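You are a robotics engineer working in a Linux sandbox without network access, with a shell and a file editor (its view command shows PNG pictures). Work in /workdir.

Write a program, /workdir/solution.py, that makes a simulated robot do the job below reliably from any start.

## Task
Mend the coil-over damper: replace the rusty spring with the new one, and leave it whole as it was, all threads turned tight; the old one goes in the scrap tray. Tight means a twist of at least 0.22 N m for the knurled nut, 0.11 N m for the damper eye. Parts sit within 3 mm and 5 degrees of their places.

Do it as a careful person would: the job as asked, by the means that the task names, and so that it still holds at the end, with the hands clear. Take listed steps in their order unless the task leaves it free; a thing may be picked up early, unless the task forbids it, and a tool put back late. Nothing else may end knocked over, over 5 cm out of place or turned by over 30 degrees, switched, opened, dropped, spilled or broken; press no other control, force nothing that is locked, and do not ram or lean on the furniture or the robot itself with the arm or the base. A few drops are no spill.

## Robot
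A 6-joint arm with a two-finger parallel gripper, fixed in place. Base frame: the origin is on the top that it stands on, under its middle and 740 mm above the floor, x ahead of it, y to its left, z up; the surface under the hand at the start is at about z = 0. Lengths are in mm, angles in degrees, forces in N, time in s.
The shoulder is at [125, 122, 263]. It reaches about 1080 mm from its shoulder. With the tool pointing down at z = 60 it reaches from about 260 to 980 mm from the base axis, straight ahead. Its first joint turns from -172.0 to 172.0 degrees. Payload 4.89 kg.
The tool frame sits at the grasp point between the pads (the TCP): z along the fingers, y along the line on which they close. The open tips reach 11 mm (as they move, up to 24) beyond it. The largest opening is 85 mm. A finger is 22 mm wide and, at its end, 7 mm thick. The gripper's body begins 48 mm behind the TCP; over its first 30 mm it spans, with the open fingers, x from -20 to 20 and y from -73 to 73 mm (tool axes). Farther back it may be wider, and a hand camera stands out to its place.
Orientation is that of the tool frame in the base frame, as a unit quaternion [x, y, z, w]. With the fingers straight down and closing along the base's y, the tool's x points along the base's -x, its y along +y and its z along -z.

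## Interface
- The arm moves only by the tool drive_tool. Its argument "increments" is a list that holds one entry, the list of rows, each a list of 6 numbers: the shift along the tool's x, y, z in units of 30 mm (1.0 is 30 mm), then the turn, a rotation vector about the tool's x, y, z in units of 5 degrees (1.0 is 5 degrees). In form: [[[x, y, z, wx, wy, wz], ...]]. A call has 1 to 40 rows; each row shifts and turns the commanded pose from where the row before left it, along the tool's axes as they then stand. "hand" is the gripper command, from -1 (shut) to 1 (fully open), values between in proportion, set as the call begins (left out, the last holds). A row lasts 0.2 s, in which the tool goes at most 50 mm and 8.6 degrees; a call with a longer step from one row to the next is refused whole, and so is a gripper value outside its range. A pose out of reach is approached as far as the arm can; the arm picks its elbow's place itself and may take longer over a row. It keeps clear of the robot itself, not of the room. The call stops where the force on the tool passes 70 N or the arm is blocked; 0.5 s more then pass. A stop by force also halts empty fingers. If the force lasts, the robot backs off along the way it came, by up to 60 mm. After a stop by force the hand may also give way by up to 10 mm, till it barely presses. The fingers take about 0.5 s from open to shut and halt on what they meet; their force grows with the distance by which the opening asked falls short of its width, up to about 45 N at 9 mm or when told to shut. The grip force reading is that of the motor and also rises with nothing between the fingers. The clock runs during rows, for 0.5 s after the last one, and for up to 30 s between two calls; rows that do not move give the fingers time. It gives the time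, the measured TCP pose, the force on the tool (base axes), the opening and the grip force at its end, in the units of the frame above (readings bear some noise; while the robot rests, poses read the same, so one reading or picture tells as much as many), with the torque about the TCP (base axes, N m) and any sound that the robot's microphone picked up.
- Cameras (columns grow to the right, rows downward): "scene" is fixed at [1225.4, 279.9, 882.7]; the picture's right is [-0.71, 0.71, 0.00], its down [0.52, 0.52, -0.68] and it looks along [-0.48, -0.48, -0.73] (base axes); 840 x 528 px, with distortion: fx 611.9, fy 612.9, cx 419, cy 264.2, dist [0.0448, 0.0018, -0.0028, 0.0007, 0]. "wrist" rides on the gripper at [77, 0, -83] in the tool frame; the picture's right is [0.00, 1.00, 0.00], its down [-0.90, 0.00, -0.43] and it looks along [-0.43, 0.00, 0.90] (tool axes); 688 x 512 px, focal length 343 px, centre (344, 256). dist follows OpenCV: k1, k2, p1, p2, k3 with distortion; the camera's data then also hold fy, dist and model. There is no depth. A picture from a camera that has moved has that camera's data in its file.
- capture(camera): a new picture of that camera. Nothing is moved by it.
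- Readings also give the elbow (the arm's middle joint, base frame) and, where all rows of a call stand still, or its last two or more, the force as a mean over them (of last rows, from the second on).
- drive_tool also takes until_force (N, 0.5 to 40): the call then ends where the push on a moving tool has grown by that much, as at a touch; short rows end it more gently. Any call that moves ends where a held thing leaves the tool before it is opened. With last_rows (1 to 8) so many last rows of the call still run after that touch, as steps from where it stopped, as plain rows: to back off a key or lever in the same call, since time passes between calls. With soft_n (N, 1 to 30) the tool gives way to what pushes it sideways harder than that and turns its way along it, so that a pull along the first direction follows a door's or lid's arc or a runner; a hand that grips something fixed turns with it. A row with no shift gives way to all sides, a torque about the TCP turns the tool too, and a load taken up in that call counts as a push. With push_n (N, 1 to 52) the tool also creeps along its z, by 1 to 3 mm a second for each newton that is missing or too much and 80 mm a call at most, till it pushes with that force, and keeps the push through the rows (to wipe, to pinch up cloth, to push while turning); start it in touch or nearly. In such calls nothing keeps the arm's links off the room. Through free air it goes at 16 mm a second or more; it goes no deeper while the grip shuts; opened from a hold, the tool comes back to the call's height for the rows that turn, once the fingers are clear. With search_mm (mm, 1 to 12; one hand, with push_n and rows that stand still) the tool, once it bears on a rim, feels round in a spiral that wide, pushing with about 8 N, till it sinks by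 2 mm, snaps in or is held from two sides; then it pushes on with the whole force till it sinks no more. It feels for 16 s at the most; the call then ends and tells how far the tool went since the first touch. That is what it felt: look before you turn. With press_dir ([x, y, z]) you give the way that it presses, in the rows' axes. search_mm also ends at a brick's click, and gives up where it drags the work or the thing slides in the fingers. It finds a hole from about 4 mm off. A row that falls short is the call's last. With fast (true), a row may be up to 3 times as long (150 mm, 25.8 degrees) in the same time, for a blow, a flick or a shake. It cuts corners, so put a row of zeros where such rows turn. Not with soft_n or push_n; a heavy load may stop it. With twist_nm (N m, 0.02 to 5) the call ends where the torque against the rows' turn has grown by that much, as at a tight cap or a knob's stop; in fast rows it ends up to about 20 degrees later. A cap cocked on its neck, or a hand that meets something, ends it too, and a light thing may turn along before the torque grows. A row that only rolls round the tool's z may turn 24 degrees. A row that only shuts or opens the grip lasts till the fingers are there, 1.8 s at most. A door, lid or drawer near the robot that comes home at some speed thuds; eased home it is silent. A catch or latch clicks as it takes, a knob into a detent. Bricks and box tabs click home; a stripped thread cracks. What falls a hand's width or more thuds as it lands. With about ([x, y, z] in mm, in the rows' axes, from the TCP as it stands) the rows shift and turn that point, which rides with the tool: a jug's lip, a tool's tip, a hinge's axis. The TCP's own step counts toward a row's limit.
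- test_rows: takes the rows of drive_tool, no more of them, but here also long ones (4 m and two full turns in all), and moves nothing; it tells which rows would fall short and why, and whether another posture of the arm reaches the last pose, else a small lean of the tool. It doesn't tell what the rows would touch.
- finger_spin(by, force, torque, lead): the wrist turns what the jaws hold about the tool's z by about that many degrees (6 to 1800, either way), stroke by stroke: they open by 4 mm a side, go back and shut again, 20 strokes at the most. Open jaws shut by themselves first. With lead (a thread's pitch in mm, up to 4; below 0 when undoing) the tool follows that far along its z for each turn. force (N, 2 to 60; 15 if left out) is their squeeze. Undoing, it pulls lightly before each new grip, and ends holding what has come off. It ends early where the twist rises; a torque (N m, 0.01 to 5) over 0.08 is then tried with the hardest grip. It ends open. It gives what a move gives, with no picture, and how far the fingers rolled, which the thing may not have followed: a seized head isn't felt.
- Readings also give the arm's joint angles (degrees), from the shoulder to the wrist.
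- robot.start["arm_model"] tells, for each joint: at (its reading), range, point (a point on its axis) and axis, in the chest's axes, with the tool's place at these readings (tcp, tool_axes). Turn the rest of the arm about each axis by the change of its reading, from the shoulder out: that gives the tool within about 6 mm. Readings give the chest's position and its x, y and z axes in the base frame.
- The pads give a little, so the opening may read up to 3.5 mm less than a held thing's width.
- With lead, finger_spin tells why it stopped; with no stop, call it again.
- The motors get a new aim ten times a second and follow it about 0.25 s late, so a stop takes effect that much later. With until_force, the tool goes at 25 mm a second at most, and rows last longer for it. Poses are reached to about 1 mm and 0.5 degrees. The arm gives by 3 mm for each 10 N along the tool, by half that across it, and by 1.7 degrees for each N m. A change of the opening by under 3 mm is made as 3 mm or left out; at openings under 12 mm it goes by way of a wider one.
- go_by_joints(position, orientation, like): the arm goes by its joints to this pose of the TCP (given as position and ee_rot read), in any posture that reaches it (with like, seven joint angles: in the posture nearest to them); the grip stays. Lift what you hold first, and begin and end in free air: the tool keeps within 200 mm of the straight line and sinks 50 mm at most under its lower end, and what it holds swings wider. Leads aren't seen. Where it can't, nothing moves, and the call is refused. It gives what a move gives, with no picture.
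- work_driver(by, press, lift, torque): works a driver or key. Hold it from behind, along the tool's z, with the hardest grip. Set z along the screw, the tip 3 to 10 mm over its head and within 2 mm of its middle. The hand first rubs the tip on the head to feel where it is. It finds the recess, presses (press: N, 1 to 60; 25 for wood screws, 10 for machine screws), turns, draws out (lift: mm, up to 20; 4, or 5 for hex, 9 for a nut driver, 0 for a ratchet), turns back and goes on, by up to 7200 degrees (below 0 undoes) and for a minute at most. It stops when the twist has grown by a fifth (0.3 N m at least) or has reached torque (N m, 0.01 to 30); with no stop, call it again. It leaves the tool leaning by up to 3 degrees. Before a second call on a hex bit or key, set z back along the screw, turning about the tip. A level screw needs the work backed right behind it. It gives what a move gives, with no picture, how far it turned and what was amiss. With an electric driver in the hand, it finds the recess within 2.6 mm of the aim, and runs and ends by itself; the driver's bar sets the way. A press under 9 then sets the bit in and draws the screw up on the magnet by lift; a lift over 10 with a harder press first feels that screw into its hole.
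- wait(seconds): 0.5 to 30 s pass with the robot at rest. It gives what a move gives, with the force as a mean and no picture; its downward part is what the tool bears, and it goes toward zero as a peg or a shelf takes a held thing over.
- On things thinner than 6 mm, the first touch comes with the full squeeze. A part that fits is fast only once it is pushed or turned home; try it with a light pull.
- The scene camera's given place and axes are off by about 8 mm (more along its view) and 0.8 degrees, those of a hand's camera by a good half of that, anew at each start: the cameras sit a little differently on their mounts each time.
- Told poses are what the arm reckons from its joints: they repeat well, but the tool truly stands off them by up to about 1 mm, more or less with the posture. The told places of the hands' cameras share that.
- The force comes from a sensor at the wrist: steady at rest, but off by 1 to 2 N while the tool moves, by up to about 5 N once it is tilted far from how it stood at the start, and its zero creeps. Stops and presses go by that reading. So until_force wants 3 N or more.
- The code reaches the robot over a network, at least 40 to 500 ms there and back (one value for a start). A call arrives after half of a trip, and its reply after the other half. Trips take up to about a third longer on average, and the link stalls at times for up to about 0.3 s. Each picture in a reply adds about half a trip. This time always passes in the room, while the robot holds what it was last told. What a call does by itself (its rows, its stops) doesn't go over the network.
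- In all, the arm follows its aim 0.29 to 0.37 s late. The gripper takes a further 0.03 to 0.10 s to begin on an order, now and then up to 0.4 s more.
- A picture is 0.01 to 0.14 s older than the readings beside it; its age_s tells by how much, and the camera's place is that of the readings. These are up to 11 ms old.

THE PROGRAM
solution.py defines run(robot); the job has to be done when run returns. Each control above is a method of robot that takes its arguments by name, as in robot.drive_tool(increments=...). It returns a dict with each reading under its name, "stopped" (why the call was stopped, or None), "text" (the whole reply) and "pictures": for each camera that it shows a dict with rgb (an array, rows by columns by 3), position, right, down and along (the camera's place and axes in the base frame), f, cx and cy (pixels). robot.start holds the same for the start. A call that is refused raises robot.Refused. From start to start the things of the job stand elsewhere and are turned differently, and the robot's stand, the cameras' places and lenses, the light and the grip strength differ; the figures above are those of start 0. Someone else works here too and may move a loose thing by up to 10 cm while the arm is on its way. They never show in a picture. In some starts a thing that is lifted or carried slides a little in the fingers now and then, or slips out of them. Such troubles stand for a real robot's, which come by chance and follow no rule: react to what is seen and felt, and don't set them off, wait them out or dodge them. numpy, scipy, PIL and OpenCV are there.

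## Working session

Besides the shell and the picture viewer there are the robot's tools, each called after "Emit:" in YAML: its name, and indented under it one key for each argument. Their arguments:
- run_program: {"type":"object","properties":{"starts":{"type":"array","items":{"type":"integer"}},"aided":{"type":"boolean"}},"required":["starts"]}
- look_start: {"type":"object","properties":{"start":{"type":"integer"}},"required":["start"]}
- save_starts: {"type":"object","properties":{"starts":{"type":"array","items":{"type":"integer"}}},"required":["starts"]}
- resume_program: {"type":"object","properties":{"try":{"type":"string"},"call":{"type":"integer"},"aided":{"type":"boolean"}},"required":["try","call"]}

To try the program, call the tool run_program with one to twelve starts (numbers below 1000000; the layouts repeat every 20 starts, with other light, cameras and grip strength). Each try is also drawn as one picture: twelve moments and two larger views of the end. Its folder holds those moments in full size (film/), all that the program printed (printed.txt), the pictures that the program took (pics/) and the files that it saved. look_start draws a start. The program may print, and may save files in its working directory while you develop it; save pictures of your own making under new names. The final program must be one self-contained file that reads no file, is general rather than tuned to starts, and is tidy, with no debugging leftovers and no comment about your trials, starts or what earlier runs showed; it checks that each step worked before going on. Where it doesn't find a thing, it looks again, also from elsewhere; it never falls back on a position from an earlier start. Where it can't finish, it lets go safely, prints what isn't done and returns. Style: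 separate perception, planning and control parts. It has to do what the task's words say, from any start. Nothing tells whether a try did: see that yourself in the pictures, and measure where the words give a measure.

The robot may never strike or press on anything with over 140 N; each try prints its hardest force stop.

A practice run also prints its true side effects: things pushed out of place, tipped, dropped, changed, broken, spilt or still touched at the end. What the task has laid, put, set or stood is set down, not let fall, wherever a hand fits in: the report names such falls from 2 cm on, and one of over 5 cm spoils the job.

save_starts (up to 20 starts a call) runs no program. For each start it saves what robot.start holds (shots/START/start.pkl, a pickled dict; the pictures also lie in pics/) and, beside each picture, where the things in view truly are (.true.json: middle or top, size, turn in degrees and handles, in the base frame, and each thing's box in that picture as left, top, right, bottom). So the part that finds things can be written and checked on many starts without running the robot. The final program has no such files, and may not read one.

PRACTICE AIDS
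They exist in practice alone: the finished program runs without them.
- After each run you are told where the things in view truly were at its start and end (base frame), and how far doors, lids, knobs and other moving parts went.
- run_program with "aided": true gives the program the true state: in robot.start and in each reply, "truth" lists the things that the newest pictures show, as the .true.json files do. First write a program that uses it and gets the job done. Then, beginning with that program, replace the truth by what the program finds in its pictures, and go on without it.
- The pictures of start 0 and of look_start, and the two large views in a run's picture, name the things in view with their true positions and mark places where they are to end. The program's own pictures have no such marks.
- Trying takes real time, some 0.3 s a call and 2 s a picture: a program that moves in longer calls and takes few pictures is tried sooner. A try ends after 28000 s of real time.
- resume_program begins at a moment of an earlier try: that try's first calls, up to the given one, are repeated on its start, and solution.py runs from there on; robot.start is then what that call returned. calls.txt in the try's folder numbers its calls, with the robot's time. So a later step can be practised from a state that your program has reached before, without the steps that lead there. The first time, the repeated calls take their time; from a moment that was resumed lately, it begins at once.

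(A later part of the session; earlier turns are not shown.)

```bash
cd /workdir && sed -n 960,1531p dev/main.py
```

```text
    def open(self, gap):
        self.width = None
        self.send([self.STILL] * 3, hand=min(1.0, gap / 42.5 - 1))

    def grip(self, width):
        self.send([self.STILL] * 4, hand=-1.0)
        if abs(self.gap - width) > 4:
            raise Setback('the fingers did not close on the part')
        self.width = self.gap

    def wait(self, seconds):
        self.state = self.robot.wait(seconds=seconds)


class Mechanic:
    """The job itself: looks, has the planner choose, moves the arm and checks what came of it."""

    def __init__(self, robot):
        self.robot, self.arm, self.world = robot, Arm(robot), World()
        self.planner = Planner(self.world, Kinematics(robot.start))
        self.mount = np.eye(4)
        self.load = None        # (part, its pose in the tool frame)
        self.last_seen = {}     # where parts were that have to be looked for

    # ---- moving and looking

    def travel(self, goal):
        path = self.planner.route(self.arm.aim, goal, self.arm.gap, self.load)
        if path is None:
            raise Setback('there is no clear way')
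        self.arm.fly(path)

    def look(self, hide_load=True):
        tool = self.arm.pose
        screens = [(fingers(round(self.arm.gap)), tool)]
        if hide_load and self.load:
            screens.append((self.load[0].solid, tool @ self.load[1]))
        return View(self.robot.capture(camera='wrist')['pictures']['wrist'], screens, self.mount)

    def overview(self):
        return View(self.robot.capture(camera='scene')['pictures']['scene'])

    def look_from(self, tool):
        self.travel(tool)
        return self.look()

    def spot_damper(self, overview):
        """A first idea of the damper's place, from the fixed camera's view or else by looking round."""
        guess = find_damper([overview])
        here = self.arm.aim[:3, 3].clip((-np.inf, -np.inf, 430))
        for turn in (0, -50, 50, -100, 100):
            if guess is None:
                guess = find_damper([self.look_from(posture(here, easy_yaw(here) + turn))])
        if guess is None:
            raise Setback('the damper is not to be seen')
        return guess[:3, 3]

    def survey(self):
        """Find the things on the bench and calibrate the hand camera on the damper."""
        world = self.world
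        world.things.clear()
        self.mount = np.eye(4)
        overview = self.overview()
        guess = self.spot_damper(overview)
        facing, views = frame(guess, (0, 0, heading(guess))), []
        damper = leaflet = tray = None
        for offset in ((-170, 0), (-40, 100), (-70, -70), (-260, 120), (-260, -100)):
            views.append(self.look_from(posture(apply(facing, (*offset, 430)), heading(guess))))
            damper = find_damper(views) if len(views) > 1 else None
            if damper is not None:
                screens = [(part.solid, damper @ rise(part.seat)) for part in (EYE, RETAINER, OLD_SPRING)]
                leaflet = find_leaflet(overview, views, damper[:3, 3], screens)
                tray = find_tray(views, damper[:3, 3], 600, screens)
                if leaflet is not None and tray is not None:
                    break
        if damper is None or tray is None:
            raise Setback('the damper and the scrap tray are not both to be seen')
        if leaflet is not None:
            world.things['leaflet'] = LEAFLET, leaflet
        middle = easy_yaw(damper[:3, 3])
        near = [self.look_from(posture((*damper[:2, 3], 320), middle + turn)) for turn in (-45, 135)]
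        damper, self.mount, quality = calibrate(near, damper)
        if quality > 0.5:
            near += [self.look_from(posture((*damper[:2, 3], 215), middle + turn)) for turn in (135, 45, -45, -135)]
            damper, self.mount, quality = calibrate(near, damper)
        if quality < 0.5:
            raise Setback('the damper does not look as expected')
        for view in views:
            view.pose = view.told @ self.mount
        views += near[:2]
        world.things['damper'] = DAMPER, damper
        for part in (OLD_SPRING, RETAINER, NUT, EYE):
            world.put(part, damper @ rise(part.seat))
        world.things['tray'] = TRAY, settle(views, TRAY_OUTLINE, tray, world.bodies())[0]
        self.track_leaflet(views)
        around = [scatter(grid(damper[:3, 3], 600, 5), [np.eye(4)])]
        for key, solid in ((NEW_SPRING, NEW_SPRING.solid), ('spacer', SPACER)):
            pose, quality = find_body(views, solid, around, world.bodies())
            if quality > 0.5:
                world.things[key] = solid, pose
        world.bench = bare_bench(views, damper[:3, 3], world.bodies())
        self.last_seen[NEW_SPRING] = damper[:3, 3]
        self.locate(NEW_SPRING)

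    def near_views(self, part, offsets):
        """Views from above, at these (x, y, turn) from where a part was last seen, with poses it may have there."""
        centre = self.last_seen[part]
        for x, y, turn in offsets:
            point = centre + (x, y, 0)
            point = point * min(1, 820 / norm(point[:2]))
            tool = posture((*point[:2], 330), easy_yaw(point) + turn)
            if min(self.planner.clearance(tool, 85)) > 15:
                view = self.look_from(tool)
                self.track_tray([view])
                self.track_leaflet([view])
                yield view, np.vstack(self.world.places(part, centre, 450, max(5, part.solid.radius / 5)))

    def far_views(self, part):
        """The fixed camera's view, with poses on the open bench that a part may have rolled to, a region at a time."""
        self.withdraw()
        view = self.overview()
        for way in [(0, 0), *(700 * circle(6))]:
            poses = np.vstack(self.world.places(part, self.last_seen[part] + (*way, 0), 450, 7))
            yield view, poses[view.amid_bench(poses[:, :3, 3])]

    def locate(self, part):
        """Make sure that a part's pose is known, looking for it from more and more places."""
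        if part in self.world.things:
            return
        tried = []
        for view, poses in itertools.chain(self.near_views(part, [(0, 0, turn) for turn in (0, 130, -130)]),
                                           self.far_views(part),
                                           self.near_views(part, [(*(200 * way), 0) for way in circle(6)])):
            for _ in range(2):
                for other in tried:
                    poses = poses[norm(poses[:, :2, 3] - other, axis=1) > 50]
                guess = hunt([view], [(part.solid, np.eye(4))], poses, self.world.bodies()) if len(poses) else None
                if guess is None:
                    break
                if self.inspect(part, apply(guess, part.solid.middle)):
                    return
                tried.append(guess[:2, 3])
            tried = tried[-2:]
        raise Setback(f'the {part.name} is not to be seen')

    def inspect(self, part, point):
        """Look closely at a point from two sides and note the part's pose if it is there."""
        world = self.world
        views = [self.look_from(tool) for tool in self.planner.vantage_pair(point)
                 if self.planner.route(self.arm.aim, tool, self.arm.gap, None)]
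        fit = find_body(views, part.solid, world.places(part, point, 70, 3), world.bodies())
        if fit[0] is None:
            return False
        pose, quality = loosen(views, part.solid, fit, world.bodies(), 15)
        room = world.room(apply(pose, [part.solid.middle]), *['tray'] * (quality > 0.7))
        if quality > part.likeness and (world.on_rod(pose) or room > 2):
            world.put(part, pose)
        return part in world.things

    def recheck(self, part):
        """Look at a part from where the hand is and update its pose; returns how far off that was."""
        world, solid = self.world, part.solid
        known, view, screens = world.pose(part), [self.look()], world.bodies(part)
        fit = settle(view, solid, known, screens)
        if fit[1] < part.likeness + 0.1:
            fit = loosen(view, solid, fit, screens, 4)
        if fit[1] < part.likeness + 0.1 and not world.on_rod(known):
            found = find_body(view, solid, world.places(part, known[:3, 3], 140, 3)[:1], screens)
            fit = max(fit, found, key=lambda fit: fit[1])
        pose, quality = fit
        if quality < part.likeness:
            self.lose(part)
            raise Setback(f'the {part.name} is not where it was')
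        change = inv(known) @ pose
        if part.round and tilt(change) < 30:
            pose = pose @ spin(-heading(change[:, 0]))
        world.put(part, pose)
        return norm(apply(pose, solid.corners) - apply(known, solid.corners), axis=1).max()

    def lose(self, part):
        self.last_seen[part] = apply(self.world.things.pop(part)[1], part.solid.middle)

    def track_tray(self, views):
        """Note where the tray is now; True if it has been moved."""
        known, screens = self.world.pose('tray'), self.world.bodies('tray')
        pose, quality = fit_tray(views, known, screens)
        if quality < 0.8:
            pose = find_tray(views, known[:3, 3], 140, screens, max(0.3, quality + 0.15))
        if pose is None or norm(pose[:2, 3] - known[:2, 3]) < 10:
            return False
        self.world.things['tray'] = TRAY, pose
        return True

    def track_leaflet(self, views):
        if 'leaflet' in self.world.things:
            pose, quality = fit_leaflet(views, self.world.pose('leaflet'), self.world.bodies('leaflet'))
            if quality > 0.7:
                self.world.things['leaflet'] = LEAFLET, pose

    def check_hold(self):
        """See how the held part sits in the fingers."""
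        part, before = self.load
        hold = measure_hold(self.look(hide_load=False), part, self.arm.pose, before)
        slide = apply(hold, part.solid.middle) - apply(before, part.solid.middle)
        if norm(slide) > 12:
            self.load = part, frame(slide) @ before
            raise Setback(f'the {part.name} has slid too far in the fingers')
        self.load = part, hold

    # ---- taking and setting down

    def approach(self, part, goals, swings):
        """Hover over a part, ready for a grasp that suits one of the goals; returns the Plan."""
        arm, world, steady = self.arm, self.world, False
        for _ in range(6):
            plan = self.planner.transfer(part, goals, swings, arm.aim)
            if plan is None:
                raise Setback(f'the {part.name} cannot be gripped where it is')
            if steady and norm(plan.tool[:2, 3] - arm.aim[:2, 3]) < 6 and norm(turn_of(plan.tool @ inv(arm.aim))) < 12:
                return plan
            lift = part.solid.heights(world.pose(part))[1] + 16 - fingers(round(plan.gap)).heights(plan.tool)[0]
            if abs(arm.gap - plan.gap) > 3:
                arm.open(plan.gap)
            self.travel(rise(lift) @ plan.tool)
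            steady = part.thread and world.mounted(part) or self.recheck(part) < 6
        raise Setback(f'the {part.name} does not keep still')

    def take(self, part, goals, swings):
        """Grip a part so that it can go to one of the goals, and lift it clear."""
        arm, world = self.arm, self.world
        plan = self.approach(part, goals, swings)
        on_rod = world.mounted(part)
        arm.fly(glide(arm.aim, rise(arm.aim[2, 3] - plan.tool[2, 3]) @ plan.tool))
        if arm.feel(plan.tool):
            self.planner.balked.append(plan.tool)
            self.lose(part)
            raise Setback(f'the fingers met something on the way to the {part.name}')
        if on_rod and part.thread:
            plan.hold = self.unscrew(part)
        elif self.recheck(part) > 5:
            raise Setback(f'the {part.name} has moved')
        else:
            arm.grip(plan.width)
        del world.things[part]
        self.load = part, plan.hold
        if not arm.lift(ROD_TOP + 15 - self.foot() if on_rod else 25, step=8):
            raise Setback(f'the {part.name} is caught')
        self.check_hold()

    def choose(self, goals):
        """The easiest of these poses for the held part."""
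        goal = self.planner.destination(*self.load, self.arm.gap, goals)[0]
        if goal is None:
            raise Setback(f'the {self.load[0].name} cannot be brought there as it is held')
        return goal

    def carry(self, goal, lift):
        """Bring the held part to hang this far over a pose, allowing for how it sits in the fingers."""
        self.travel(rise(lift + SAG) @ goal @ inv(self.load[1]))
        for _ in range(2):
            self.check_hold()
            self.arm.fly(glide(self.arm.aim, rise(lift) @ goal @ inv(self.load[1]), 8))

    def foot(self):
        part, hold = self.load
        return part.solid.heights(self.arm.pose @ hold)[0]

    def lower(self, floor, slack):
        """Lower the held part till it touches; True if that was about at the floor's height."""
        arm = self.arm
        touched = self.foot() - floor > 8 and arm.feel(rise(floor + 6 - self.foot()) @ arm.aim)
        touched = touched or arm.feel(rise(floor - slack - 3 - self.foot()) @ arm.aim, step=1.2, force=3)
        return touched and abs(self.foot() - floor) < slack

    def release(self):
        """Open the fingers and rise clear of the part."""
        arm, (part, hold) = self.arm, self.load
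        pose, self.load = arm.pose @ hold, None
        self.world.put(part, pose)
        arm.open(min(85, arm.gap + 16))
        top = max(part.solid.heights(pose)[1], ROD_TOP * self.world.on_rod(pose))
        arm.lift(top + 16 - fingers(round(arm.gap)).heights(arm.aim)[0])

    def leave(self, goal):
        """Let go of a part that has touched down at about this pose, and see that it has stayed."""
        part = self.load[0]
        self.release()
        shift = apply(self.world.pose(part), part.solid.middle) - apply(goal, part.solid.middle)
        self.world.put(part, frame((*shift[:2], 0)) @ goal)
        self.recheck(part)

    def set_down(self, goals):
        goal = self.choose(goals)
        self.carry(goal, 16)
        if not self.lower(0, 8):
            self.world.block(goal[:3, 3])
            raise Setback('something is in the way on the bench')
        self.leave(goal)

    def put_aside(self):
        """Set the held part down as it hangs, by feel alone, on the nearest free bench."""
        arm, world, (part, hold) = self.arm, self.world, self.load
        if world.on_rod(arm.pose @ hold):
            arm.lift(max(0, ROD_TOP + 15 - self.foot()))
        if self.foot() > SAG:
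            hanging = part.resting(frame(turn=turn_of(arm.pose @ hold)))
            goal = self.choose(world.bench_goals(part, [turn @ hanging for turn in UPRIGHT], 90, arm.pose @ hold))
            self.travel(rise(16 + SAG) @ goal @ inv(hold))
        if not self.lower(0, SAG):
            world.block(apply(arm.pose @ hold, part.solid.middle))
            raise Setback('something is in the way on the bench')
        self.release()
        self.lose(part)

    def park_inverted(self):
        """Take the held part off the rod and set it down, noted as upside down so that it gets turned over."""
        part, hold = self.load
        self.load = part, hold @ part.flip
        self.arm.lift(ROD_TOP + 15 - self.foot())
        self.set_down(self.world.bench_goals(part, [turn @ part.flip for turn in UPRIGHT], 150))

    def rearrange(self, part):
        """Bring a part that lies badly to open bench: upright if that can be done, else on its side."""
        for rests, room in ((UPRIGHT, 130), (part.lying, 150)):
            goals = self.world.bench_goals(part, rests, room)
            if self.planner.transfer(part, goals, ANY_SWING, self.arm.aim):
                self.take(part, goals, ANY_SWING)
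                return self.set_down(goals)
        self.draw_out(part)

    def draw_out(self, part):
        """Draw a part that is hemmed in into the open, with the fingertips resting on it."""
        arm, way = self.arm, self.planner.drag(part)
        if way is None or self.world.mounted(part):
            self.lose(part)
            raise Stuck(f'the {part.name} cannot be gripped where it is')
        tool, shift = way
        arm.open(3)
        self.travel(rise(25) @ tool)
        if arm.feel(rise(-4) @ tool, step=1.5):
            arm.lift(-1)
            arm.feel(frame(shift) @ arm.aim, force=12)
        self.world.put(part, frame(shift / 2) @ self.world.pose(part))
        arm.follow(self.planner.ladder(arm.aim)[1:3])
        arm.open(85)
        self.lose(part)

    def fetch(self, part, goals, swings):
        """Take a part for one of the goals, first rearranging it as often as that needs."""
        for _ in range(5):
            self.locate(part)
            if self.planner.transfer(part, goals, swings, self.arm.aim):
                return self.take(part, goals, swings)
            self.rearrange(part)
        raise Stuck(f'the {part.name} cannot be gripped as it has to be')

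    # ---- threads

    def stroke_start(self, part, yaw, way):
        """The tool's yaw at which a part with this yaw is gripped for the longest stroke this way (+1, -1)."""
        end = self.arm.yaw_limits()[way < 0]
        return end if part.round else end + way * (way * (yaw - end) % 180)

    def regrip(self, part, foot, yaw, way):
        """Let go of a part on its thread, wind the wrist back and grip it again, square on the rod."""
        arm = self.arm
        grasp, width = part.grasp()
        arm.open(max(part.widths) + 14)
        arm.tare()
        start = self.stroke_start(part, yaw, way)
        arm.roll(start - angles(arm.aim)[0])
        arm.fly(glide(arm.aim, frame((*self.world.pose('damper')[:2, 3], foot), (0, 0, start)) @ grasp, 5))
        arm.tare()
        arm.grip(width)
        return inv(grasp)

    def is_fast(self, extra=0.0):
        """Try with a light pull whether the held part is on its thread; it stays raised if it is not."""
        arm = self.arm
        height = arm.aim[2, 3] + extra
        arm.lift(extra + 2.5, still=3)
        if arm.pose[2, 3] - height > 1.5 and arm.lift_force > -3.5:
            return False
        arm.lift(-2.5)
        return True

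    def unscrew(self, part):
        """Undo a part stroke by stroke till it is free; returns its pose in the tool frame."""
        arm, thread, pose = self.arm, part.thread, self.world.pose(part)
        foot, yaw = pose[2, 3], heading(pose[:, 0])
        for _ in range(int(2 * thread.turns) + 6):
            hold = self.regrip(part, foot, yaw, 1)
            angle = arm.yaw_limits()[1] - angles(arm.aim)[0]
            if not arm.roll(angle):
                raise Setback(f'the {part.name} does not turn')
            lead = thread.pitch * angle / 360
            foot, yaw = min(foot + lead, max(foot, part.seat + thread.pitch * thread.turns)), angles(arm.aim)[0]
            self.world.put(part, frame((*pose[:2, 3], foot), (0, 0, yaw)))
            if not self.is_fast(lead):
                return hold
        raise Setback(f'the {part.name} does not come off')

    def start_thread(self, part):
        """Turn the held part, which rests on its thread, about the rod till it is fast; returns the angle."""
        arm, axis = self.arm, frame(self.world.pose('damper')[:3, 3])
        angle = angles(arm.aim)[0] - arm.yaw_limits()[0]
        arm.bear(2.5)
        turns = np.linspace(0, angle, math.ceil(angle / 8) + 1)[1:]
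        arm.follow([axis @ rise(-part.thread.pitch * turn / 360) @ spin(-turn) @ inv(axis) @ arm.aim for turn in turns],
                   twist_nm=part.thread.torque)
        arm.bear(0)
        if not self.is_fast():
            raise Setback(f'the thread of the {part.name} did not take')
        return angle

    def screw_home(self, part, left):
        """Turn a part that is on its thread, with about this angle left, till it is tight."""
        arm, thread, snug = self.arm, part.thread, False
        for _ in range(int(2 * thread.turns) + 6):
            hold = self.regrip(part, part.seat + thread.pitch * max(0, left) / 360, angles(arm.aim)[0], -1)
            self.load = part, hold
            start, end = angles(arm.aim)[0], arm.yaw_limits()[0]
            quick = np.clip(left - 55, 0, start - end)
            arm.lift(-thread.pitch * np.clip(left, 0, start - end) / 360)
            guard = {'twist_nm': thread.torque / 2}
            if snug or not (arm.roll(-quick, **guard) and arm.roll(end - angles(arm.aim)[0], 5, **guard)):
                while arm.twist < thread.torque and angles(arm.aim)[0] > end + 2:
                    arm.roll(-1.2, still=1)
                if arm.twist >= thread.torque:
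                    return left - (start - angles(arm.aim)[0])
            left -= start - angles(arm.aim)[0]
            snug = left < 40 and arm.twist > 0.4 * thread.torque
        raise Setback(f'the {part.name} does not get tight')

    # ---- the steps of the job

    def remove(self, part):
        """Take a part off the damper and park it on the bench."""
        self.locate(part)
        if self.world.mounted(part):
            goals = self.world.bench_goals(part, UPRIGHT, 110)
            self.fetch(part, goals, [0])
            self.set_down(goals)

    def scrap(self, part):
        """Set a part down in the scrap tray."""
        world = self.world
        self.locate(part)
        try:
            self.fetch(part, world.tray_goals(part), ANY_SWING)
        except Stuck:
            self.locate(part)
            if not world.in_tray(part, world.pose(part)):
                raise
            return print(f'The {part.name} has fallen into the tray and is left as it lies.')
        for _ in range(4):
            goal = self.choose(world.tray_goals(part))
            self.carry(goal, TRAY_RIM + 12)
            if not self.track_tray([self.look()]):
                if self.lower(TRAY_FLOOR, 8):
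                    break
                self.arm.lift(TRAY_RIM + 16 - self.foot())
        else:
            raise Setback(f'the {part.name} does not go into the tray')
        self.leave(goal)
        self.track_tray([self.look()])
        if not world.in_tray(part, world.pose(part)):
            raise Setback(f'the {part.name} is not in the tray')

    def fit(self, part):
        """Put a part on the damper, and turn it tight if it has a thread."""
        arm, world, damper, thread = self.arm, self.world, self.world.pose('damper'), part.thread
        floor = part.seat + (thread.pitch * thread.turns if thread else 0)
        lift = ROD_TOP + 10 - floor
        goals = [damper @ rise(floor) @ turn for turn in (UPRIGHT if part.round else (spin(0), spin(180)))]
        self.fetch(part, goals, (0, -15, 15, -30, 30) if part is NEW_SPRING else [0])
        goal = self.choose(goals)
        if thread:
            self.travel(rise(lift + SAG) @ goal @ inv(self.load[1]))
            turn = self.stroke_start(part, heading(damper[:, 0]) - thread.slack, -1) - angles(arm.aim)[0]
            goal = goal @ spin(turn if part.round else 180 * round(turn / 180) - thread.slack)
        for _ in range(3):
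            self.carry(goal, lift)
            if self.lower(floor, 2.8):
                break
            if thread and part.symmetric and self.foot() < floor:
                self.park_inverted()
                raise Setback(f'the {part.name} finds no thread this way up')
            arm.search(3, 8)
            if self.foot() < floor + 2.8 or self.lower(floor, 2.8):
                break
            arm.lift(ROD_TOP + 10 - self.foot())
        else:
            raise Setback(f'the {part.name} does not go onto the damper')
        if thread:
            self.screw_home(part, 360 * thread.turns - self.start_thread(part))
        self.release()
        pose, quality = settle([self.look()], part.solid, world.pose(part), world.bodies(part), (1, 1, 3, 0, 0, 5))
        world.put(part, pose)
        if quality < 0.3 or abs(pose[2, 3] - part.seat) > 3.5 or norm(pose[:2, 3] - damper[:2, 3]) > 3:
            self.lose(part)
            raise Setback(f'the {part.name} does not sit as it should')

    def fit_in_line(self, part):
        """Fit a part, and afresh if its thread has brought it home pointing another way than it did before."""
        for _ in range(3):
            self.fit(part)
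            error = wrap(heading((inv(self.world.pose('damper')) @ self.world.pose(part))[:, 0]), 180)
            if abs(error) < 4:
                return
        print(f'The {part.name} is tight, but points {abs(error):.0f} degrees off its former direction.')

    def recover(self):
        """After a setback: leave the hand empty and in free air, without letting anything fall."""
        arm = self.arm
        if self.load and arm.width:
            part, hold = self.load
            if part.thread and self.world.on_rod(arm.pose @ hold) and self.foot() < ROD_TOP and self.is_fast():
                return self.release()
            return self.put_aside()
        if self.load:
            self.last_seen[self.load[0]] = arm.pose[:3, 3]
            self.world.things.pop(self.load[0], None)
            self.load = None
            arm.wait(4)
        arm.open(min(85, arm.gap + 12))
        arm.follow(self.planner.ladder(arm.aim)[1:5])
        arm.open(85)

    def let_go(self):
        """As a last resort, lower the held part onto whatever is under it."""
        if self.load and self.arm.width:
            self.arm.feel(rise(-self.foot() - 10) @ self.arm.aim)
            self.release()

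    def withdraw(self):
        point = self.arm.aim[:3, 3] * min(1, 620 / norm(self.arm.aim[:2, 3]))
        self.travel(posture((*point[:2], 400), easy_yaw(point)))

    def persist(self, step, *arguments):
        """Do a step, trying again after setbacks; True if it was done."""
        for attempt in range(10):
            try:
                if attempt:
                    self.recover()
                step(*arguments)
                return True
            except (Setback, self.robot.Refused) as error:
                print(f'Setback: {error}.')
        return False


def run(robot):
    mechanic = Mechanic(robot)
    steps = [('find the damper, the new spring and the tray', mechanic.survey)]
    steps += [(f'take off the {part.name}', mechanic.remove, part) for part in (EYE, NUT, RETAINER)]
    steps += [('put the rusty spring in the scrap tray', mechanic.scrap, OLD_SPRING)]
    steps += [(f'fit the {part.name}', mechanic.fit, part) for part in (NEW_SPRING, RETAINER, NUT)]
    steps += [('fit the damper eye', mechanic.fit_in_line, EYE)]
    undone = [name for name, *_ in steps]
    for name, *step in steps:
        if mechanic.persist(*step):
            undone.remove(name)
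            continue
        if not mechanic.persist(mechanic.recover):
            mechanic.let_go()
        # Once the rusty spring is off the damper, the damper can be made whole wherever that spring lies.
        if OLD_SPRING not in step or mechanic.world.mounted(OLD_SPRING):
            break
    mechanic.persist(mechanic.withdraw)
    print(f'Not done: {"; ".join(undone)}.' if undone else 'The damper is mended and the rusty spring is scrapped.')
```

```bash
cd /workdir && cat dev/flip.py dev/hooks.py dev/build.sh dev/drops.py; awk '/== fit \(knurled/{f=1} f' runs/018_start12/log.txt | cut -c1-200 | head -150
```

```text
# ---- development only: have the nut really turned over, and the eye looked for far from where it is
_remove = Mechanic.remove; _did = set()
def _remove2(s, part):
    _remove(s, part)
    if part is NUT and 'n' not in _did:
        _did.add('n'); s.world.put(NUT, s.world.pose(NUT) @ NUT.flip); _log('  ** belief flipped')
    if part is RETAINER and 'e' not in _did:
        _did.add('e'); p = s.world.pose(EYE)[:3, 3]; s.lose(EYE)
        d = s.world.pose('damper')[:3, 3]; u = (d - p) / norm(d - p)
        s.last_seen[EYE] = max((p + 470 * np.r_[w, 0] for w in circle(12)), key=lambda q: -abs(norm(q) - 600) + 0.5 * q[1])
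        _log(f'  ** eye lost, at {p.round()}, last seen {s.last_seen[EYE].round()}'); s.locate(EYE)
Mechanic.remove = _remove2


# ---- development hooks (never part of the final program)
import pickle as _pk, time as _tm, traceback as _tb
DROP = {}      # e.g. {('new spring', 1): (fraction of the travel, )}
class _Proxy:
    def __init__(s, robot):
        s.r = robot; s.Refused = robot.Refused; s.start = robot.start; s.n = 0; s.truth = {}; s.last = robot.start; s.pics = 0
    def note(s, r):
        s.n += 1
        for t in r.get('truth') or []:
            if 'centre' in t: s.truth[t['name']] = t
        if 'position' in r: s.last = r
        return r
    def drive_tool(s, **k):
        r = s.note(s.r.drive_tool(**k)); rows = k['increments'][0]
        o = {a: b for a, b in k.items() if a != 'increments'}
        ex = [x[:160] for x in r['text'].split('\n') if not x.startswith(('time_s','position','ee_rot','wrist_force','ft_torque','finger_gap','grasp_force','joint','elbow','chest','truth','mean force'))]
        tool = frame(r['position'], Rotation.from_quat(r['ee_rot']).as_rotvec(degrees=True)); y, l = angles(tool)
        _log(f"      #{s.n} t={r['time_s']} rows={len(rows)} {o} p={r['position']} yaw={y:.1f} lean={np.round(l,1).tolist()} F={r.get('mean force', r['wrist_force'])} T={r['ft_torque'][2]} Z={_M[0].arm.idle_twist:.3f} gap={r['finger_gap']} {ex if r['stopped'] or 'search_mm' in o or 'reach' in r['text'] else ''}")
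        return r
    def capture(s, **k):
        r = s.note(s.r.capture(**k)); s.pics += 1
        _pk.dump({'pic': r['pictures'][k['camera']], 'state': {a: b for a, b in s.last.items() if a not in ('pictures', 'truth')}, 'truth': r.get('truth'), 'mount': _M[0].mount, 'things': {getattr(a, 'name', a): b[1] for a, b in _M[0].world.things.items()}, 'load': _M[0].load and (_M[0].load[0].name, _M[0].load[1])}, open(f'v{s.pics:03d}.pkl', 'wb'))
        _log(f"      #{s.n} picture v{s.pics:03d}"); return r
    def wait(s, **k): return s.note(s.r.wait(**k))
_LOG = []; _M = []
def _log(x):
    if not _LOG: _LOG.append(open('log.txt', 'w'))
    _LOG[0].write(x + '\n'); _LOG[0].flush()
def _fmt(x):
    if isinstance(x, Part): return x.name
    if isinstance(x, Plan): return f'Plan(tool={_fmt(x.tool)} gap={x.gap})'
    if isinstance(x, np.ndarray) and x.shape == (4, 4):
        if tilt(x) > 115: y, l = angles(x); return f'<{np.round(x[:3,3],1).tolist()} yaw {y:.0f} lean {np.round(l).tolist()}>'
        return f'<{np.round(x[:3,3],1).tolist()} head {heading(x[:,0]):.1f} tilt {tilt(x):.1f}>'
    if isinstance(x, tuple): return '(' + ', '.join(map(_fmt, x)) + ')'
    if isinstance(x, (float, np.floating)): return f'{x:.2f}'
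    if isinstance(x, np.ndarray): return str(np.round(x, 1).tolist())[:80]
    return type(x).__name__ if isinstance(x, (list, Solid, View)) or callable(x) else str(x)[:80]
def _truth(part):
    m = _M[0]; t = m.robot.truth.get(part.name)
    pose = m.arm.pose @ m.load[1] if m.load and m.load[0] is part else m.world.pose(part)
    if t is None or pose is None: return ''
    return f" TRUE {t['centre']} yaw {t['yaw']} tilt {t.get('tilt')} err {np.round(apply(pose, part.solid.middle) - t['centre'], 1).tolist()}"
def _wrap(owner, name):
    f = owner[name] if isinstance(owner, dict) else getattr(owner, name)
    def g(*a, **k):
        t0 = _tm.process_time(); args = a if isinstance(owner, dict) else a[1:]
        top = name in ('survey', 'remove', 'scrap', 'fit', 'recover', 'rearrange', 'unscrew', 'inspect', 'draw_out')
        if top: _log(f"== {name} {_fmt(args)} at call {_M[0].robot.n}")
        try: r = f(*a, **k)
        except Setback as e: _log(f'  !! {name}: {e}'); raise
        part = next((x for x in args if isinstance(x, Part)), _M[0].load[0] if _M[0].load else None)
        _log(f"  {name}({part.name if part else ''}) -> {_fmt(r)} [{_tm.process_time()-t0:.1f}s]" + (_truth(part) if part and owner is Mechanic else '') + (f' foot {_M[0].foot():.1f}' if name == 'lower' else ''))
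        return r
    if isinstance(owner, dict): owner[name] = g
    else: setattr(owner, name, g)
for _n in 'survey remove scrap fit recover rearrange unscrew inspect recheck carry lower start_thread screw_home track_tray draw_out take check_hold put_aside choose'.split(): _wrap(Mechanic, _n)
_wrap(Planner, 'transfer'); _wrap(Planner, 'drag')
for _n in 'find_damper calibrate find_leaflet find_tray find_body measure_hold settle'.split(): _wrap(globals(), _n)
_init = Mechanic.__init__
def _init2(s, robot): _M.append(s); _init(s, robot)
Mechanic.__init__ = _init2
_run = run
def run(robot):
    try: _run(_Proxy(robot))
    except Exception: _log(_tb.format_exc()); print(_tb.format_exc()[-900:])
#!/bin/sh
cat /workdir/dev/main.py /workdir/dev/hooks.py "$@" > /workdir/solution.py


# ---- deliberate drops, to exercise the recoveries (development only)
_carry = Mechanic.carry; _done = {}; _rng = []
def _carry2(s, goal, lift):
    if not _rng: _rng.append(np.random.default_rng(int(abs(np.sum(s.robot.start['pictures']['wrist']['rgb'][::50, ::50].astype(int))))))
    rng = _rng[0]; part = s.load[0]; key = part.name, _STEP[0]
    if key not in _done:
        _done[key] = rng.random() < PDROP
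        if _done[key]:
            path = s.planner.route(s.arm.aim, rise(lift + SAG) @ goal @ inv(s.load[1]), s.arm.gap, s.load)
            s.arm.fly(path[:max(1, int(len(path) * rng.random()))])
            s.arm.send([[0, 0, 0, 0, rng.choice([-1, 1]) * rng.random() * 1.5, 0]] * 2)
            _log(f'  ** DROP {part.name} foot {s.foot():.0f} at {np.round(s.arm.aim[:3, 3])}'); print('DROP', part.name, round(s.foot()))
            s.arm.open(s.arm.gap + 8)
            raise Setback('the part slipped out of the fingers')
    return _carry(s, goal, lift)
Mechanic.carry = _carry2
_STEP = ['']; _persist = Mechanic.persist
def _persist2(s, step, *a): _STEP[0] = 'fit' if step.__func__ in (Mechanic.fit, Mechanic.fit_in_line) else 'off'; return _persist(s, step, *a)
Mechanic.persist = _persist2
PDROP = 0.35
== fit (knurled nut) at call 237
  transfer(knurled nut) -> None [0.0s]
== rearrange (knurled nut) at call 237
  transfer(knurled nut) -> None [0.1s]
  transfer(knurled nut) -> Plan(tool=<[673.5, -8.6, 25.9] yaw -15 lean [-43.0, 12.0]> gap=59) [0.1s]
  transfer(knurled nut) -> Plan(tool=<[673.5, -8.6, 25.9] yaw -15 lean [-43.0, 12.0]> gap=59) [0.1s]
      #238 t=473.7 rows=3 {'hand': 0.388235294117647} p=[759.4, -154.8, 215.1] yaw=-30.9 lean=[-0.8, 0.5] F=[0.12, 0.25, -0.11] T=-0.02 Z=-0.003 gap=59.6 
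      #239 t=477.2 rows=13 {} p=[672.6, -8.6, 47.1] yaw=-14.8 lean=[-43.6, 11.4] F=[-2.1, 3.2, -0.4] T=0.26 Z=-0.003 gap=59.6 
      #240 picture v047
  settle() -> (<[660.4, -4.9, 10.0] yaw -179 lean [0.0, -0.0]>, 0.75) [0.0s]
  recheck(knurled nut) -> 0.51 [0.0s] TRUE [660.0, -5.0, 5.0] yaw 149.0 tilt 0 err [0.4, 0.1, 0.0]
  transfer(knurled nut) -> Plan(tool=<[674.0, -8.5, 25.9] yaw -15 lean [-43.0, 12.0]> gap=59) [0.1s]
      #241 t=478.9 rows=2 {} p=[673.9, -8.3, 47.2] yaw=-14.8 lean=[-43.6, 11.4] F=[-2.1, 3.0, -0.6] T=0.24 Z=-0.003 gap=59.6 
      #242 t=481.6 rows=9 {'until_force': 4} p=[673.7, -8.6, 25.8] yaw=-14.8 lean=[-43.6, 11.4] F=[-2.2, 2.5, -0.7] T=0.2 Z=-0.003 gap=59.6 
      #243 picture v048
  settle() -> (<[660.6, -5.0, 10.0] yaw -179 lean [0.0, -0.0]>, 0.81) [0.0s]
  recheck(knurled nut) -> 0.15 [0.0s] TRUE [660.0, -5.0, 5.0] yaw 149.0 tilt 0 err [0.6, 0.0, 0.0]
      #244 t=483.8 rows=4 {'hand': -1.0} p=[673.8, -8.6, 26.0] yaw=-14.8 lean=[-43.6, 11.4] F=[-2.39, 2.77, -0.34] T=0.2 Z=-0.003 gap=32.8 
      #245 t=485.5 rows=4 {} p=[674.0, -8.6, 50.1] yaw=-14.8 lean=[-43.6, 11.4] F=[-2.0, 2.9, -1.6] T=0.22 Z=-0.003 gap=32.8 
      #246 picture v049
  measure_hold(knurled nut) -> <[-0.2, 0.1, 19.7] head -90.0 tilt 44.4> [0.0s]
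  check_hold(knurled nut) -> None [0.0s] TRUE [660.0, -5.0, 29.0] yaw 149.0 tilt 0 err [0.6, -0.0, 2.0]
  take(knurled nut) -> None [0.4s] TRUE [660.0, -5.0, 29.0] yaw 149.0 tilt 0 err [0.6, -0.0, 2.0]
  choose(knurled nut) -> <[634.5, 65.2, 16.5] head -90.0 tilt 90.0> [0.0s] TRUE [660.0, -5.0, 29.0] yaw 149.0 tilt 0 err [0.6, -0.0, 2.0]
      #247 t=490.2 rows=17 {} p=[619.5, 64.5, 71.3] yaw=0.0 lean=[45.5, 0.0] F=[1.2, -2.9, 0.5] T=0.3 Z=-0.003 gap=32.8 
      #248 picture v050
  measure_hold(knurled nut) -> <[-1.9, 0.0, 22.2] head -90.0 tilt 44.0> [0.0s]
  check_hold(knurled nut) -> None [0.0s] TRUE [642.0, 64.0, 57.0] yaw 88.0 tilt 91 err [-0.3, 0.5, 0.0]
      #249 t=492.4 rows=5 {} p=[617.3, 65.0, 45.6] yaw=-0.0 lean=[46.0, 0.0] F=[2.0, -2.8, 0.9] T=0.29 Z=-0.003 gap=32.8 
      #250 picture v051
  measure_hold(knurled nut) -> <[-2.7, 0.0, 22.4] head -90.0 tilt 43.9> [0.0s]
  check_hold(knurled nut) -> None [0.0s] TRUE [639.0, 65.0, 32.0] yaw 87.0 tilt 91 err [1.3, 0.0, -0.0]
      #251 t=494.0 rows=2 {} p=[616.3, 64.9, 45.9] yaw=-0.0 lean=[46.0, 0.0] F=[1.5, -3.0, 0.8] T=0.31 Z=-0.003 gap=32.8 
  carry(knurled nut) -> None [0.1s] TRUE [638.0, 65.0, 32.0] yaw 87.0 tilt 91 err [1.3, -0.1, 0.3]
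      #252 t=495.9 rows=5 {'until_force': 4} p=[616.5, 65.1, 36.2] yaw=-0.0 lean=[46.0, 0.0] F=[2.1, -2.6, 0.7] T=0.28 Z=-0.003 gap=32.8 
      #253 t=498.3 rows=16 {'until_force': 3} p=[616.5, 64.9, 30.2] yaw=-0.0 lean=[46.0, 0.0] F=[1.9, -2.8, 1.7] T=0.3 Z=-0.003 gap=32.8 ["stopped in row 8: the force on the tool changed by as much as
  lower(knurled nut) -> True [0.0s] TRUE [639.0, 65.0, 17.0] yaw 87.0 tilt 91 err [0.5, -0.1, -0.4] foot 0.0
      #254 t=499.9 rows=3 {'hand': 0.14823529411764702} p=[616.5, 64.9, 30.1] yaw=-0.0 lean=[46.0, 0.0] F=[1.56, -2.79, 1.15] T=0.29 Z=-0.003 gap=48.7 
      #255 t=501.8 rows=5 {} p=[616.4, 65.1, 71.7] yaw=-0.0 lean=[46.0, 0.0] F=[1.5, -2.5, 0.7] T=0.24 Z=-0.003 gap=48.7 
      #256 picture v052
  settle() -> (<[634.2, 69.5, 16.5] head -90.4 tilt 90.0>, 1.00) [0.0s]
  recheck(knurled nut) -> 4.64 [0.0s] TRUE [639.0, 70.0, 17.0] yaw 90.0 tilt 90 err [0.2, -0.5, -0.5]
  rearrange(knurled nut) -> None [0.8s] TRUE [639.0, 70.0, 17.0] yaw 90.0 tilt 90 err [0.2, -0.5, -0.5]
  transfer(knurled nut) -> None [0.0s]
== rearrange (knurled nut) at call 256
  transfer(knurled nut) -> Plan(tool=<[659.3, 69.3, 30.6] yaw -0 lean [-45.0, 0.0]> gap=59) [0.6s]
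  transfer(knurled nut) -> Plan(tool=<[659.3, 69.3, 30.6] yaw -0 lean [-45.0, 0.0]> gap=59) [0.6s]
      #257 t=505.0 rows=3 {'hand': 0.388235294117647} p=[616.6, 65.1, 71.7] yaw=-0.0 lean=[46.0, 0.0] F=[1.43, -2.4, 0.57] T=0.24 Z=-0.003 gap=58.8 
      #258 t=508.6 rows=13 {} p=[658.7, 69.8, 70.9] yaw=-0.4 lean=[-44.7, 0.4] F=[-2.7, 2.9, -1.2] T=0.28 Z=-0.003 gap=58.8 
      #259 picture v053
  settle() -> (<[633.9, 70.2, 16.5] head -90.2 tilt 90.0>, 0.71) [0.0s]
  recheck(knurled nut) -> 0.81 [0.0s] TRUE [639.0, 70.0, 17.0] yaw 90.0 tilt 90 err [-0.1, 0.2, -0.5]
  transfer(knurled nut) -> Plan(tool=<[659.0, 70.1, 30.6] yaw -0 lean [-45.0, 0.0]> gap=59) [0.5s]
      #260 t=510.7 rows=2 {} p=[658.6, 69.9, 70.4] yaw=-0.0 lean=[-45.0, 0.1] F=[-2.8, 2.6, -0.9] T=0.24 Z=-0.003 gap=58.8 
      #261 t=514.6 rows=15 {'until_force': 4} p=[658.8, 70.0, 31.1] yaw=0.0 lean=[-45.0, 0.1] F=[-2.1, 2.7, -1.4] T=0.25 Z=-0.003 gap=58.8 
      #262 picture v054
  settle() -> (<[634.0, 70.4, 16.5] head -90.7 tilt 90.0>, 0.49) [0.0s]
  settle() -> (<[633.1, 70.1, 17.3] head -90.4 tilt 94.5>, 0.69) [0.0s]
  recheck(knurled nut) -> 2.27 [0.1s] TRUE [639.0, 70.0, 17.0] yaw 90.0 tilt 90 err [-0.9, 0.1, -0.1]
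      #263 t=516.9 rows=4 {'hand': -1.0} p=[658.8, 70.1, 31.3] yaw=-0.0 lean=[-44.9, 0.1] F=[-2.4, 3.04, -0.52] T=0.3 Z=-0.003 gap=0.0 
  !! take: the fingers did not close on the part
  !! rearrange: the fingers did not close on the part
  !! fit: the fingers did not close on the part
== recover () at call 263
      #264 t=518.6 rows=3 {'hand': -0.7176470588235294} p=[658.8, 70.1, 31.2] yaw=-0.0 lean=[-44.9, 0.1] F=[-2.72, 3.18, -1.28] T=0.29 Z=-0.003 gap=12.0 
      #265 t=520.2 rows=4 {} p=[658.7, 70.3, 131.5] yaw=-0.0 lean=[-44.9, 0.1] F=[-2.4, 2.7, -1.5] T=0.24 Z=-0.003 gap=12.0 
      #266 t=522.1 rows=3 {'hand': 1.0} p=[658.7, 70.3, 131.2] yaw=0.0 lean=[-45.0, 0.1] F=[-2.42, 2.71, -1.53] T=0.27 Z=-0.003 gap=85.1 
  recover() -> None [0.0s]
== fit (knurled nut) at call 266
  transfer(knurled nut) -> None [0.0s]
== rearrange (knurled nut) at call 266
  transfer(knurled nut) -> Plan(tool=<[659.2, 69.9, 29.4] yaw -0 lean [-49.0, 0.0]> gap=59) [0.5s]
  transfer(knurled nut) -> Plan(tool=<[659.2, 69.9, 29.4] yaw -0 lean [-49.0, 0.0]> gap=59) [0.5s]
      #267 t=524.8 rows=3 {'hand': 0.388235294117647} p=[658.7, 70.3, 131.2] yaw=0.0 lean=[-45.0, 0.1] F=[-2.47, 2.72, -1.54] T=0.27 Z=-0.003 gap=59.1 
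      #268 t=526.5 rows=4 {} p=[658.8, 70.2, 71.6] yaw=0.0 lean=[-49.4, 0.4] F=[-2.7, 3.1, -1.2] T=0.32 Z=-0.003 gap=59.1 
      #269 picture v055
  settle() -> (<[633.1, 70.1, 17.3] head -90.4 tilt 94.5>, 0.00) [0.0s]
  settle() -> (<[633.1, 70.1, 17.3] head -90.4 tilt 94.5>, 0.00) [0.0s]
  find_body() -> (None, 0) [0.0s]
  !! recheck: the knurled nut is not where it was
  !! take: the knurled nut is not where it was
  !! rearrange: the knurled nut is not where it was
  !! fit: the knurled nut is not where it was
== recover () at call 269
      #270 t=528.6 rows=3 {'hand': 0.6729411764705882} p=[658.8, 70.2, 71.7] yaw=-0.0 lean=[-49.3, 0.4] F=[-2.67, 3.02, -1.21] T=0.31 Z=-0.003 gap=71.1 
      #271 t=530.3 rows=4 {} p=[659.3, 70.1, 171.7] yaw=-0.0 lean=[-49.2, 0.4] F=[-2.8, 2.9, -1.5] T=0.29 Z=-0.003 gap=71.1 
      #272 t=532.0 rows=3 {'hand': 1.0} p=[659.3, 70.0, 171.5] yaw=-0.0 lean=[-49.3, 0.4] F=[-2.88, 3.07, -1.53] T=0.29 Z=-0.003 gap=85.1 
  recover() -> None [0.0s]
== fit (knurled nut) at call 272
      #273 t=534.5 rows=8 {} p=[638.0, 70.0, 331.0] yaw=-4.7 lean=[0.0, 0.2] F=[0.1, -0.1, -0.2] T=0.0 Z=-0.003 gap=85.1 
      #274 picture v056
  settle() -> (<[977.0, -164.1, -0.0] head -5.0 tilt 0.0>, 0.71) [0.0s]
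  settle() -> (<[977.1, -164.6, -0.0] head -4.9 tilt 0.0>, 0.67) [0.0s]
  find_tray() -> None [0.0s]
  track_tray() -> False [0.1s]
  settle() -> (<[653.9, -281.6, 0.0] head -9.5 tilt 0.0>, 1.00) [0.0s]
== inspect (knurled nut, [538.1, 185.1, 16.5]) at call 274
      #275 t=540.4 rows=21 {} p=[538.4, 184.5, 126.1] yaw=148.2 lean=[-0.1, 0.1] F=[0.4, 0.1, 0.1] T=0.01 Z=-0.003 gap=85.1 
      #276 picture v057
      #277 t=545.5 rows=19 {} p=[538.5, 184.2, 127.0] yaw=8.1 lean=[0.2, 0.1] F=[0.1, 0.1, 0.2] T=0.0 Z=-0.003 gap=85.1 
      #278 picture v058
  settle() -> (<[545.8, 187.9, 0.0] head 0.5 tilt 0.0>, 0.20) [0.0s]
  settle() -> (<[535.3, 180.9, 16.5] head 131.1 tilt 90.0>, 0.96) [0.0s]
  find_body() -> (<[535.3, 180.9, 16.5] head 131.1 tilt 90.0>, 0.96) [0.2s]
  settle() -> (<[535.0, 180.8, 16.9] head 131.1 tilt 91.3>, 0.87) [0.0s]
  inspect(knurled nut) -> True [0.4s] TRUE [540.0, 184.0, 17.0] yaw -50.0 tilt 90 err [-0.9, 0.2, -0.5]
  transfer(knurled nut) -> None [0.0s]
== rearrange (knurled nut) at call 278
  transfer(knurled nut) -> Plan(tool=<[554.2, 197.4, 30.6] yaw 41 lean [-34.0, -30.0]> gap=59) [1.1s]
  transfer(knurled nut) -> Plan(tool=<[554.2, 197.4, 30.6] yaw 41 lean [-34.0, -30.0]> gap=59) [1.1s]
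      #279 t=549.8 rows=3 {'hand': 0.388235294117647} p=[538.5, 184.2, 127.0] yaw=8.1 lean=[0.2, 0.1] F=[0.09, 0.27, 0.13] T=0.0 Z=-0.003 gap=59.1 
      #280 t=552.9 rows=11 {} p=[554.1, 196.8, 70.3] yaw=41.2 lean=[-33.9, -29.4] F=[-3.0, 1.8, -2.4] T=0.31 Z=-0.003 gap=59.1 
      #281 picture v059
  settle() -> (<[535.8, 181.2, 16.5] head 130.4 tilt 90.0>, 0.86) [0.0s]
  recheck(knurled nut) -> 0.81 [0.0s] TRUE [540.0, 184.0, 17.0] yaw -50.0 tilt 90 err [-0.4, 0.5, -0.5]
  transfer(knurled nut) -> Plan(tool=<[554.9, 197.5, 30.6] yaw 40 lean [-34.0, -29.0]> gap=59) [0.7s]
      #282 t=555.3 rows=2 {} p=[554.8, 196.9, 70.4] yaw=40.6 lean=[-34.1, -29.2] F=[-2.8, 2.1, -2.2] T=0.31 Z=-0.003 gap=59.1 
      #283 t=559.2 rows=15 {'until_force': 4} p=[555.2, 196.7, 31.2] yaw=40.6 lean=[-34.1, -29.2] F=[-2.7, 2.0, -1.9] T=0.3 Z=-0.003 gap=59.1 
      #284 picture v060
  settle() -> (<[535.5, 181.4, 16.5] head 130.1 tilt 90.0>, 0.70) [0.0s]
  recheck(knurled nut) -> 0.34 [0.0s] TRUE [540.0, 184.0, 17.0] yaw -50.0 tilt 90 err [-0.6, 0.6, -0.5]
      #285 t=561.7 rows=4 {'hand': -1.0} p=[555.5, 196.8, 31.6] yaw=40.6 lean=[-34.1, -29.2] F=[-2.59, 2.16, -1.26] T=0.34 Z=-0.003 gap=33.3 
      #286 t=563.4 rows=4 {} p=[554.8, 197.1, 55.9] yaw=40.6 lean=[-34.1, -29.2] F=[-2.7, 1.7, -2.4] T=0.26 Z=-0.003 gap=33.3 
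      #287 picture v061
  measure_hold(knurled nut) -> <[7.9, 0.1, 28.0] yaw 90 lean [-46.0, 0.0]> [0.0s]
  check_hold(knurled nut) -> None [0.0s] TRUE [540.0, 184.0, 42.0] yaw -49.0 tilt 91 err [-0.7, -0.1, -0.5]
  take(knurled nut) -> None [2.0s] TRUE [540.0, 184.0, 42.0] yaw -49.0 tilt 91 err [-0.7, -0.1, -0.5]
  choose(knurled nut) -> <[669.5, 15.2, 0.0] head -90.0 tilt 0.0> [0.0s] TRUE [540.0, 184.0, 42.0] yaw -49.0 tilt 91 err [-0.7, -0.1, -0.5]
      #288 t=568.5 rows=19 {} p=[655.0, 14.7, 66.1] yaw=-0.2 lean=[45.6, -0.2] F=[1.4, -2.7, 0.7] T=0.29 Z=-0.003 gap=33.3 
      #289 picture v062
  measure_hold(knurled nut) -> <[7.7, 0.1, 28.2] yaw 90 lean [-46.0, 0.0]> [0.0s]
  check_hold(knurled nut) -> None [0.1s] TRUE [670.0, 15.0, 46.0] yaw -125.0 tilt 179 err [-0.2, -0.3, -0.1]
      #290 t=570.7 rows=5 {} p=[655.2, 14.8, 41.9] yaw=-0.2 lean=[45.6, -0.2] F=[1.8, -2.2, 0.6] T=0.24 Z=-0.003 gap=33.3 
      #291 picture v063
  measure_hold(knurled nut) -> <[7.3, 0.1, 28.5] yaw 90 lean [-46.0, 0.0]> [0.0s]
  check_hold(knurled nut) -> None [0.0s] TRUE [671.0, 15.0, 22.0] yaw -125.0 tilt 179 err [-0.5, -0.2, -0.2]
      #292 t=572.4 rows=2 {} p=[654.2, 14.7, 41.9] yaw=-0.2 lean=[45.6, -0.2] F=[1.5, -2.3, 0.9] T=0.25 Z=-0.003 gap=33.3 
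  carry(knurled nut) -> None [0.2s] TRUE [670.0, 15.0, 22.0] yaw -125.0 tilt 179 err [-0.5, -0.3, -0.2]
      #293 t=574.3 rows=5 {'until_force': 4} p=[654.2, 15.0, 30.7] yaw=-0.2 lean=[45.6, -0.2] F=[1.5, -2.6, 0.6] T=0.28 Z=-0.003 gap=33.3 
      #294 t=576.5 rows=15 {'until_force': 3} p=[654.3, 14.8, 25.4] yaw=-0.1 lean=[45.6, -0.0] F=[1.7, -2.8, 1.6] T=0.29 Z=-0.003 gap=33.3 ["stopped in row 7: the force on the tool changed by as much 
  lower(knurled nut) -> True [0.0s] TRUE [670.0, 15.0, 5.0] yaw -125.0 tilt 179 err [-0.4, -0.1, 0.3] foot 0.2
      #295 t=578.2 rows=3 {'hand': 0.15999999999999992} p=[654.3, 14.8, 25.3] yaw=-0.2 lean=[45.6, -0.2] F=[1.63, -2.57, 1.38] T=0.26 Z=-0.003 gap=49.6 
      #296 t=579.6 rows=3 {} p=[654.4, 14.7, 48.5] yaw=-0.2 lean=[45.6, -0.2] F=[1.3, -2.5, 0.8] T=0.26 Z=-0.003 gap=49.6 
      #297 picture v064
  settle() -> (<[668.6, 15.0, -0.0] head -91.5 tilt 0.0>, 1.00) [0.0s]
  recheck(knurled nut) -> 0.97 [0.0s] TRUE [670.0, 15.0, 5.0] yaw -125.0 tilt 180 err [-1.4, -0.0, -0.0]
  rearrange(knurled nut) -> None [3.3s] TRUE [670.0, 15.0, 5.0] yaw -125.0 tilt 180 err [-1.4, -0.0, -0.0]
  transfer(knurled nut) -> Plan(tool=<[668.6, 15.0, 24.9] yaw -15 lean [-0.0, 0.0]> gap=59) [0.1s]
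  transfer(knurled nut) -> Plan(tool=<[668.6, 15.0, 24.9] yaw -15 lean [-0.0, 0.0]> gap=59) [0.1s]
      #298 t=581.8 rows=3 {'hand': 0.388235294117647} p=[654.4, 14.7, 48.4] yaw=-0.2 lean=[45.6, -0.2] F=[1.44, -2.69, 0.69] T=0.27 Z=-0.003 gap=58.8 
```

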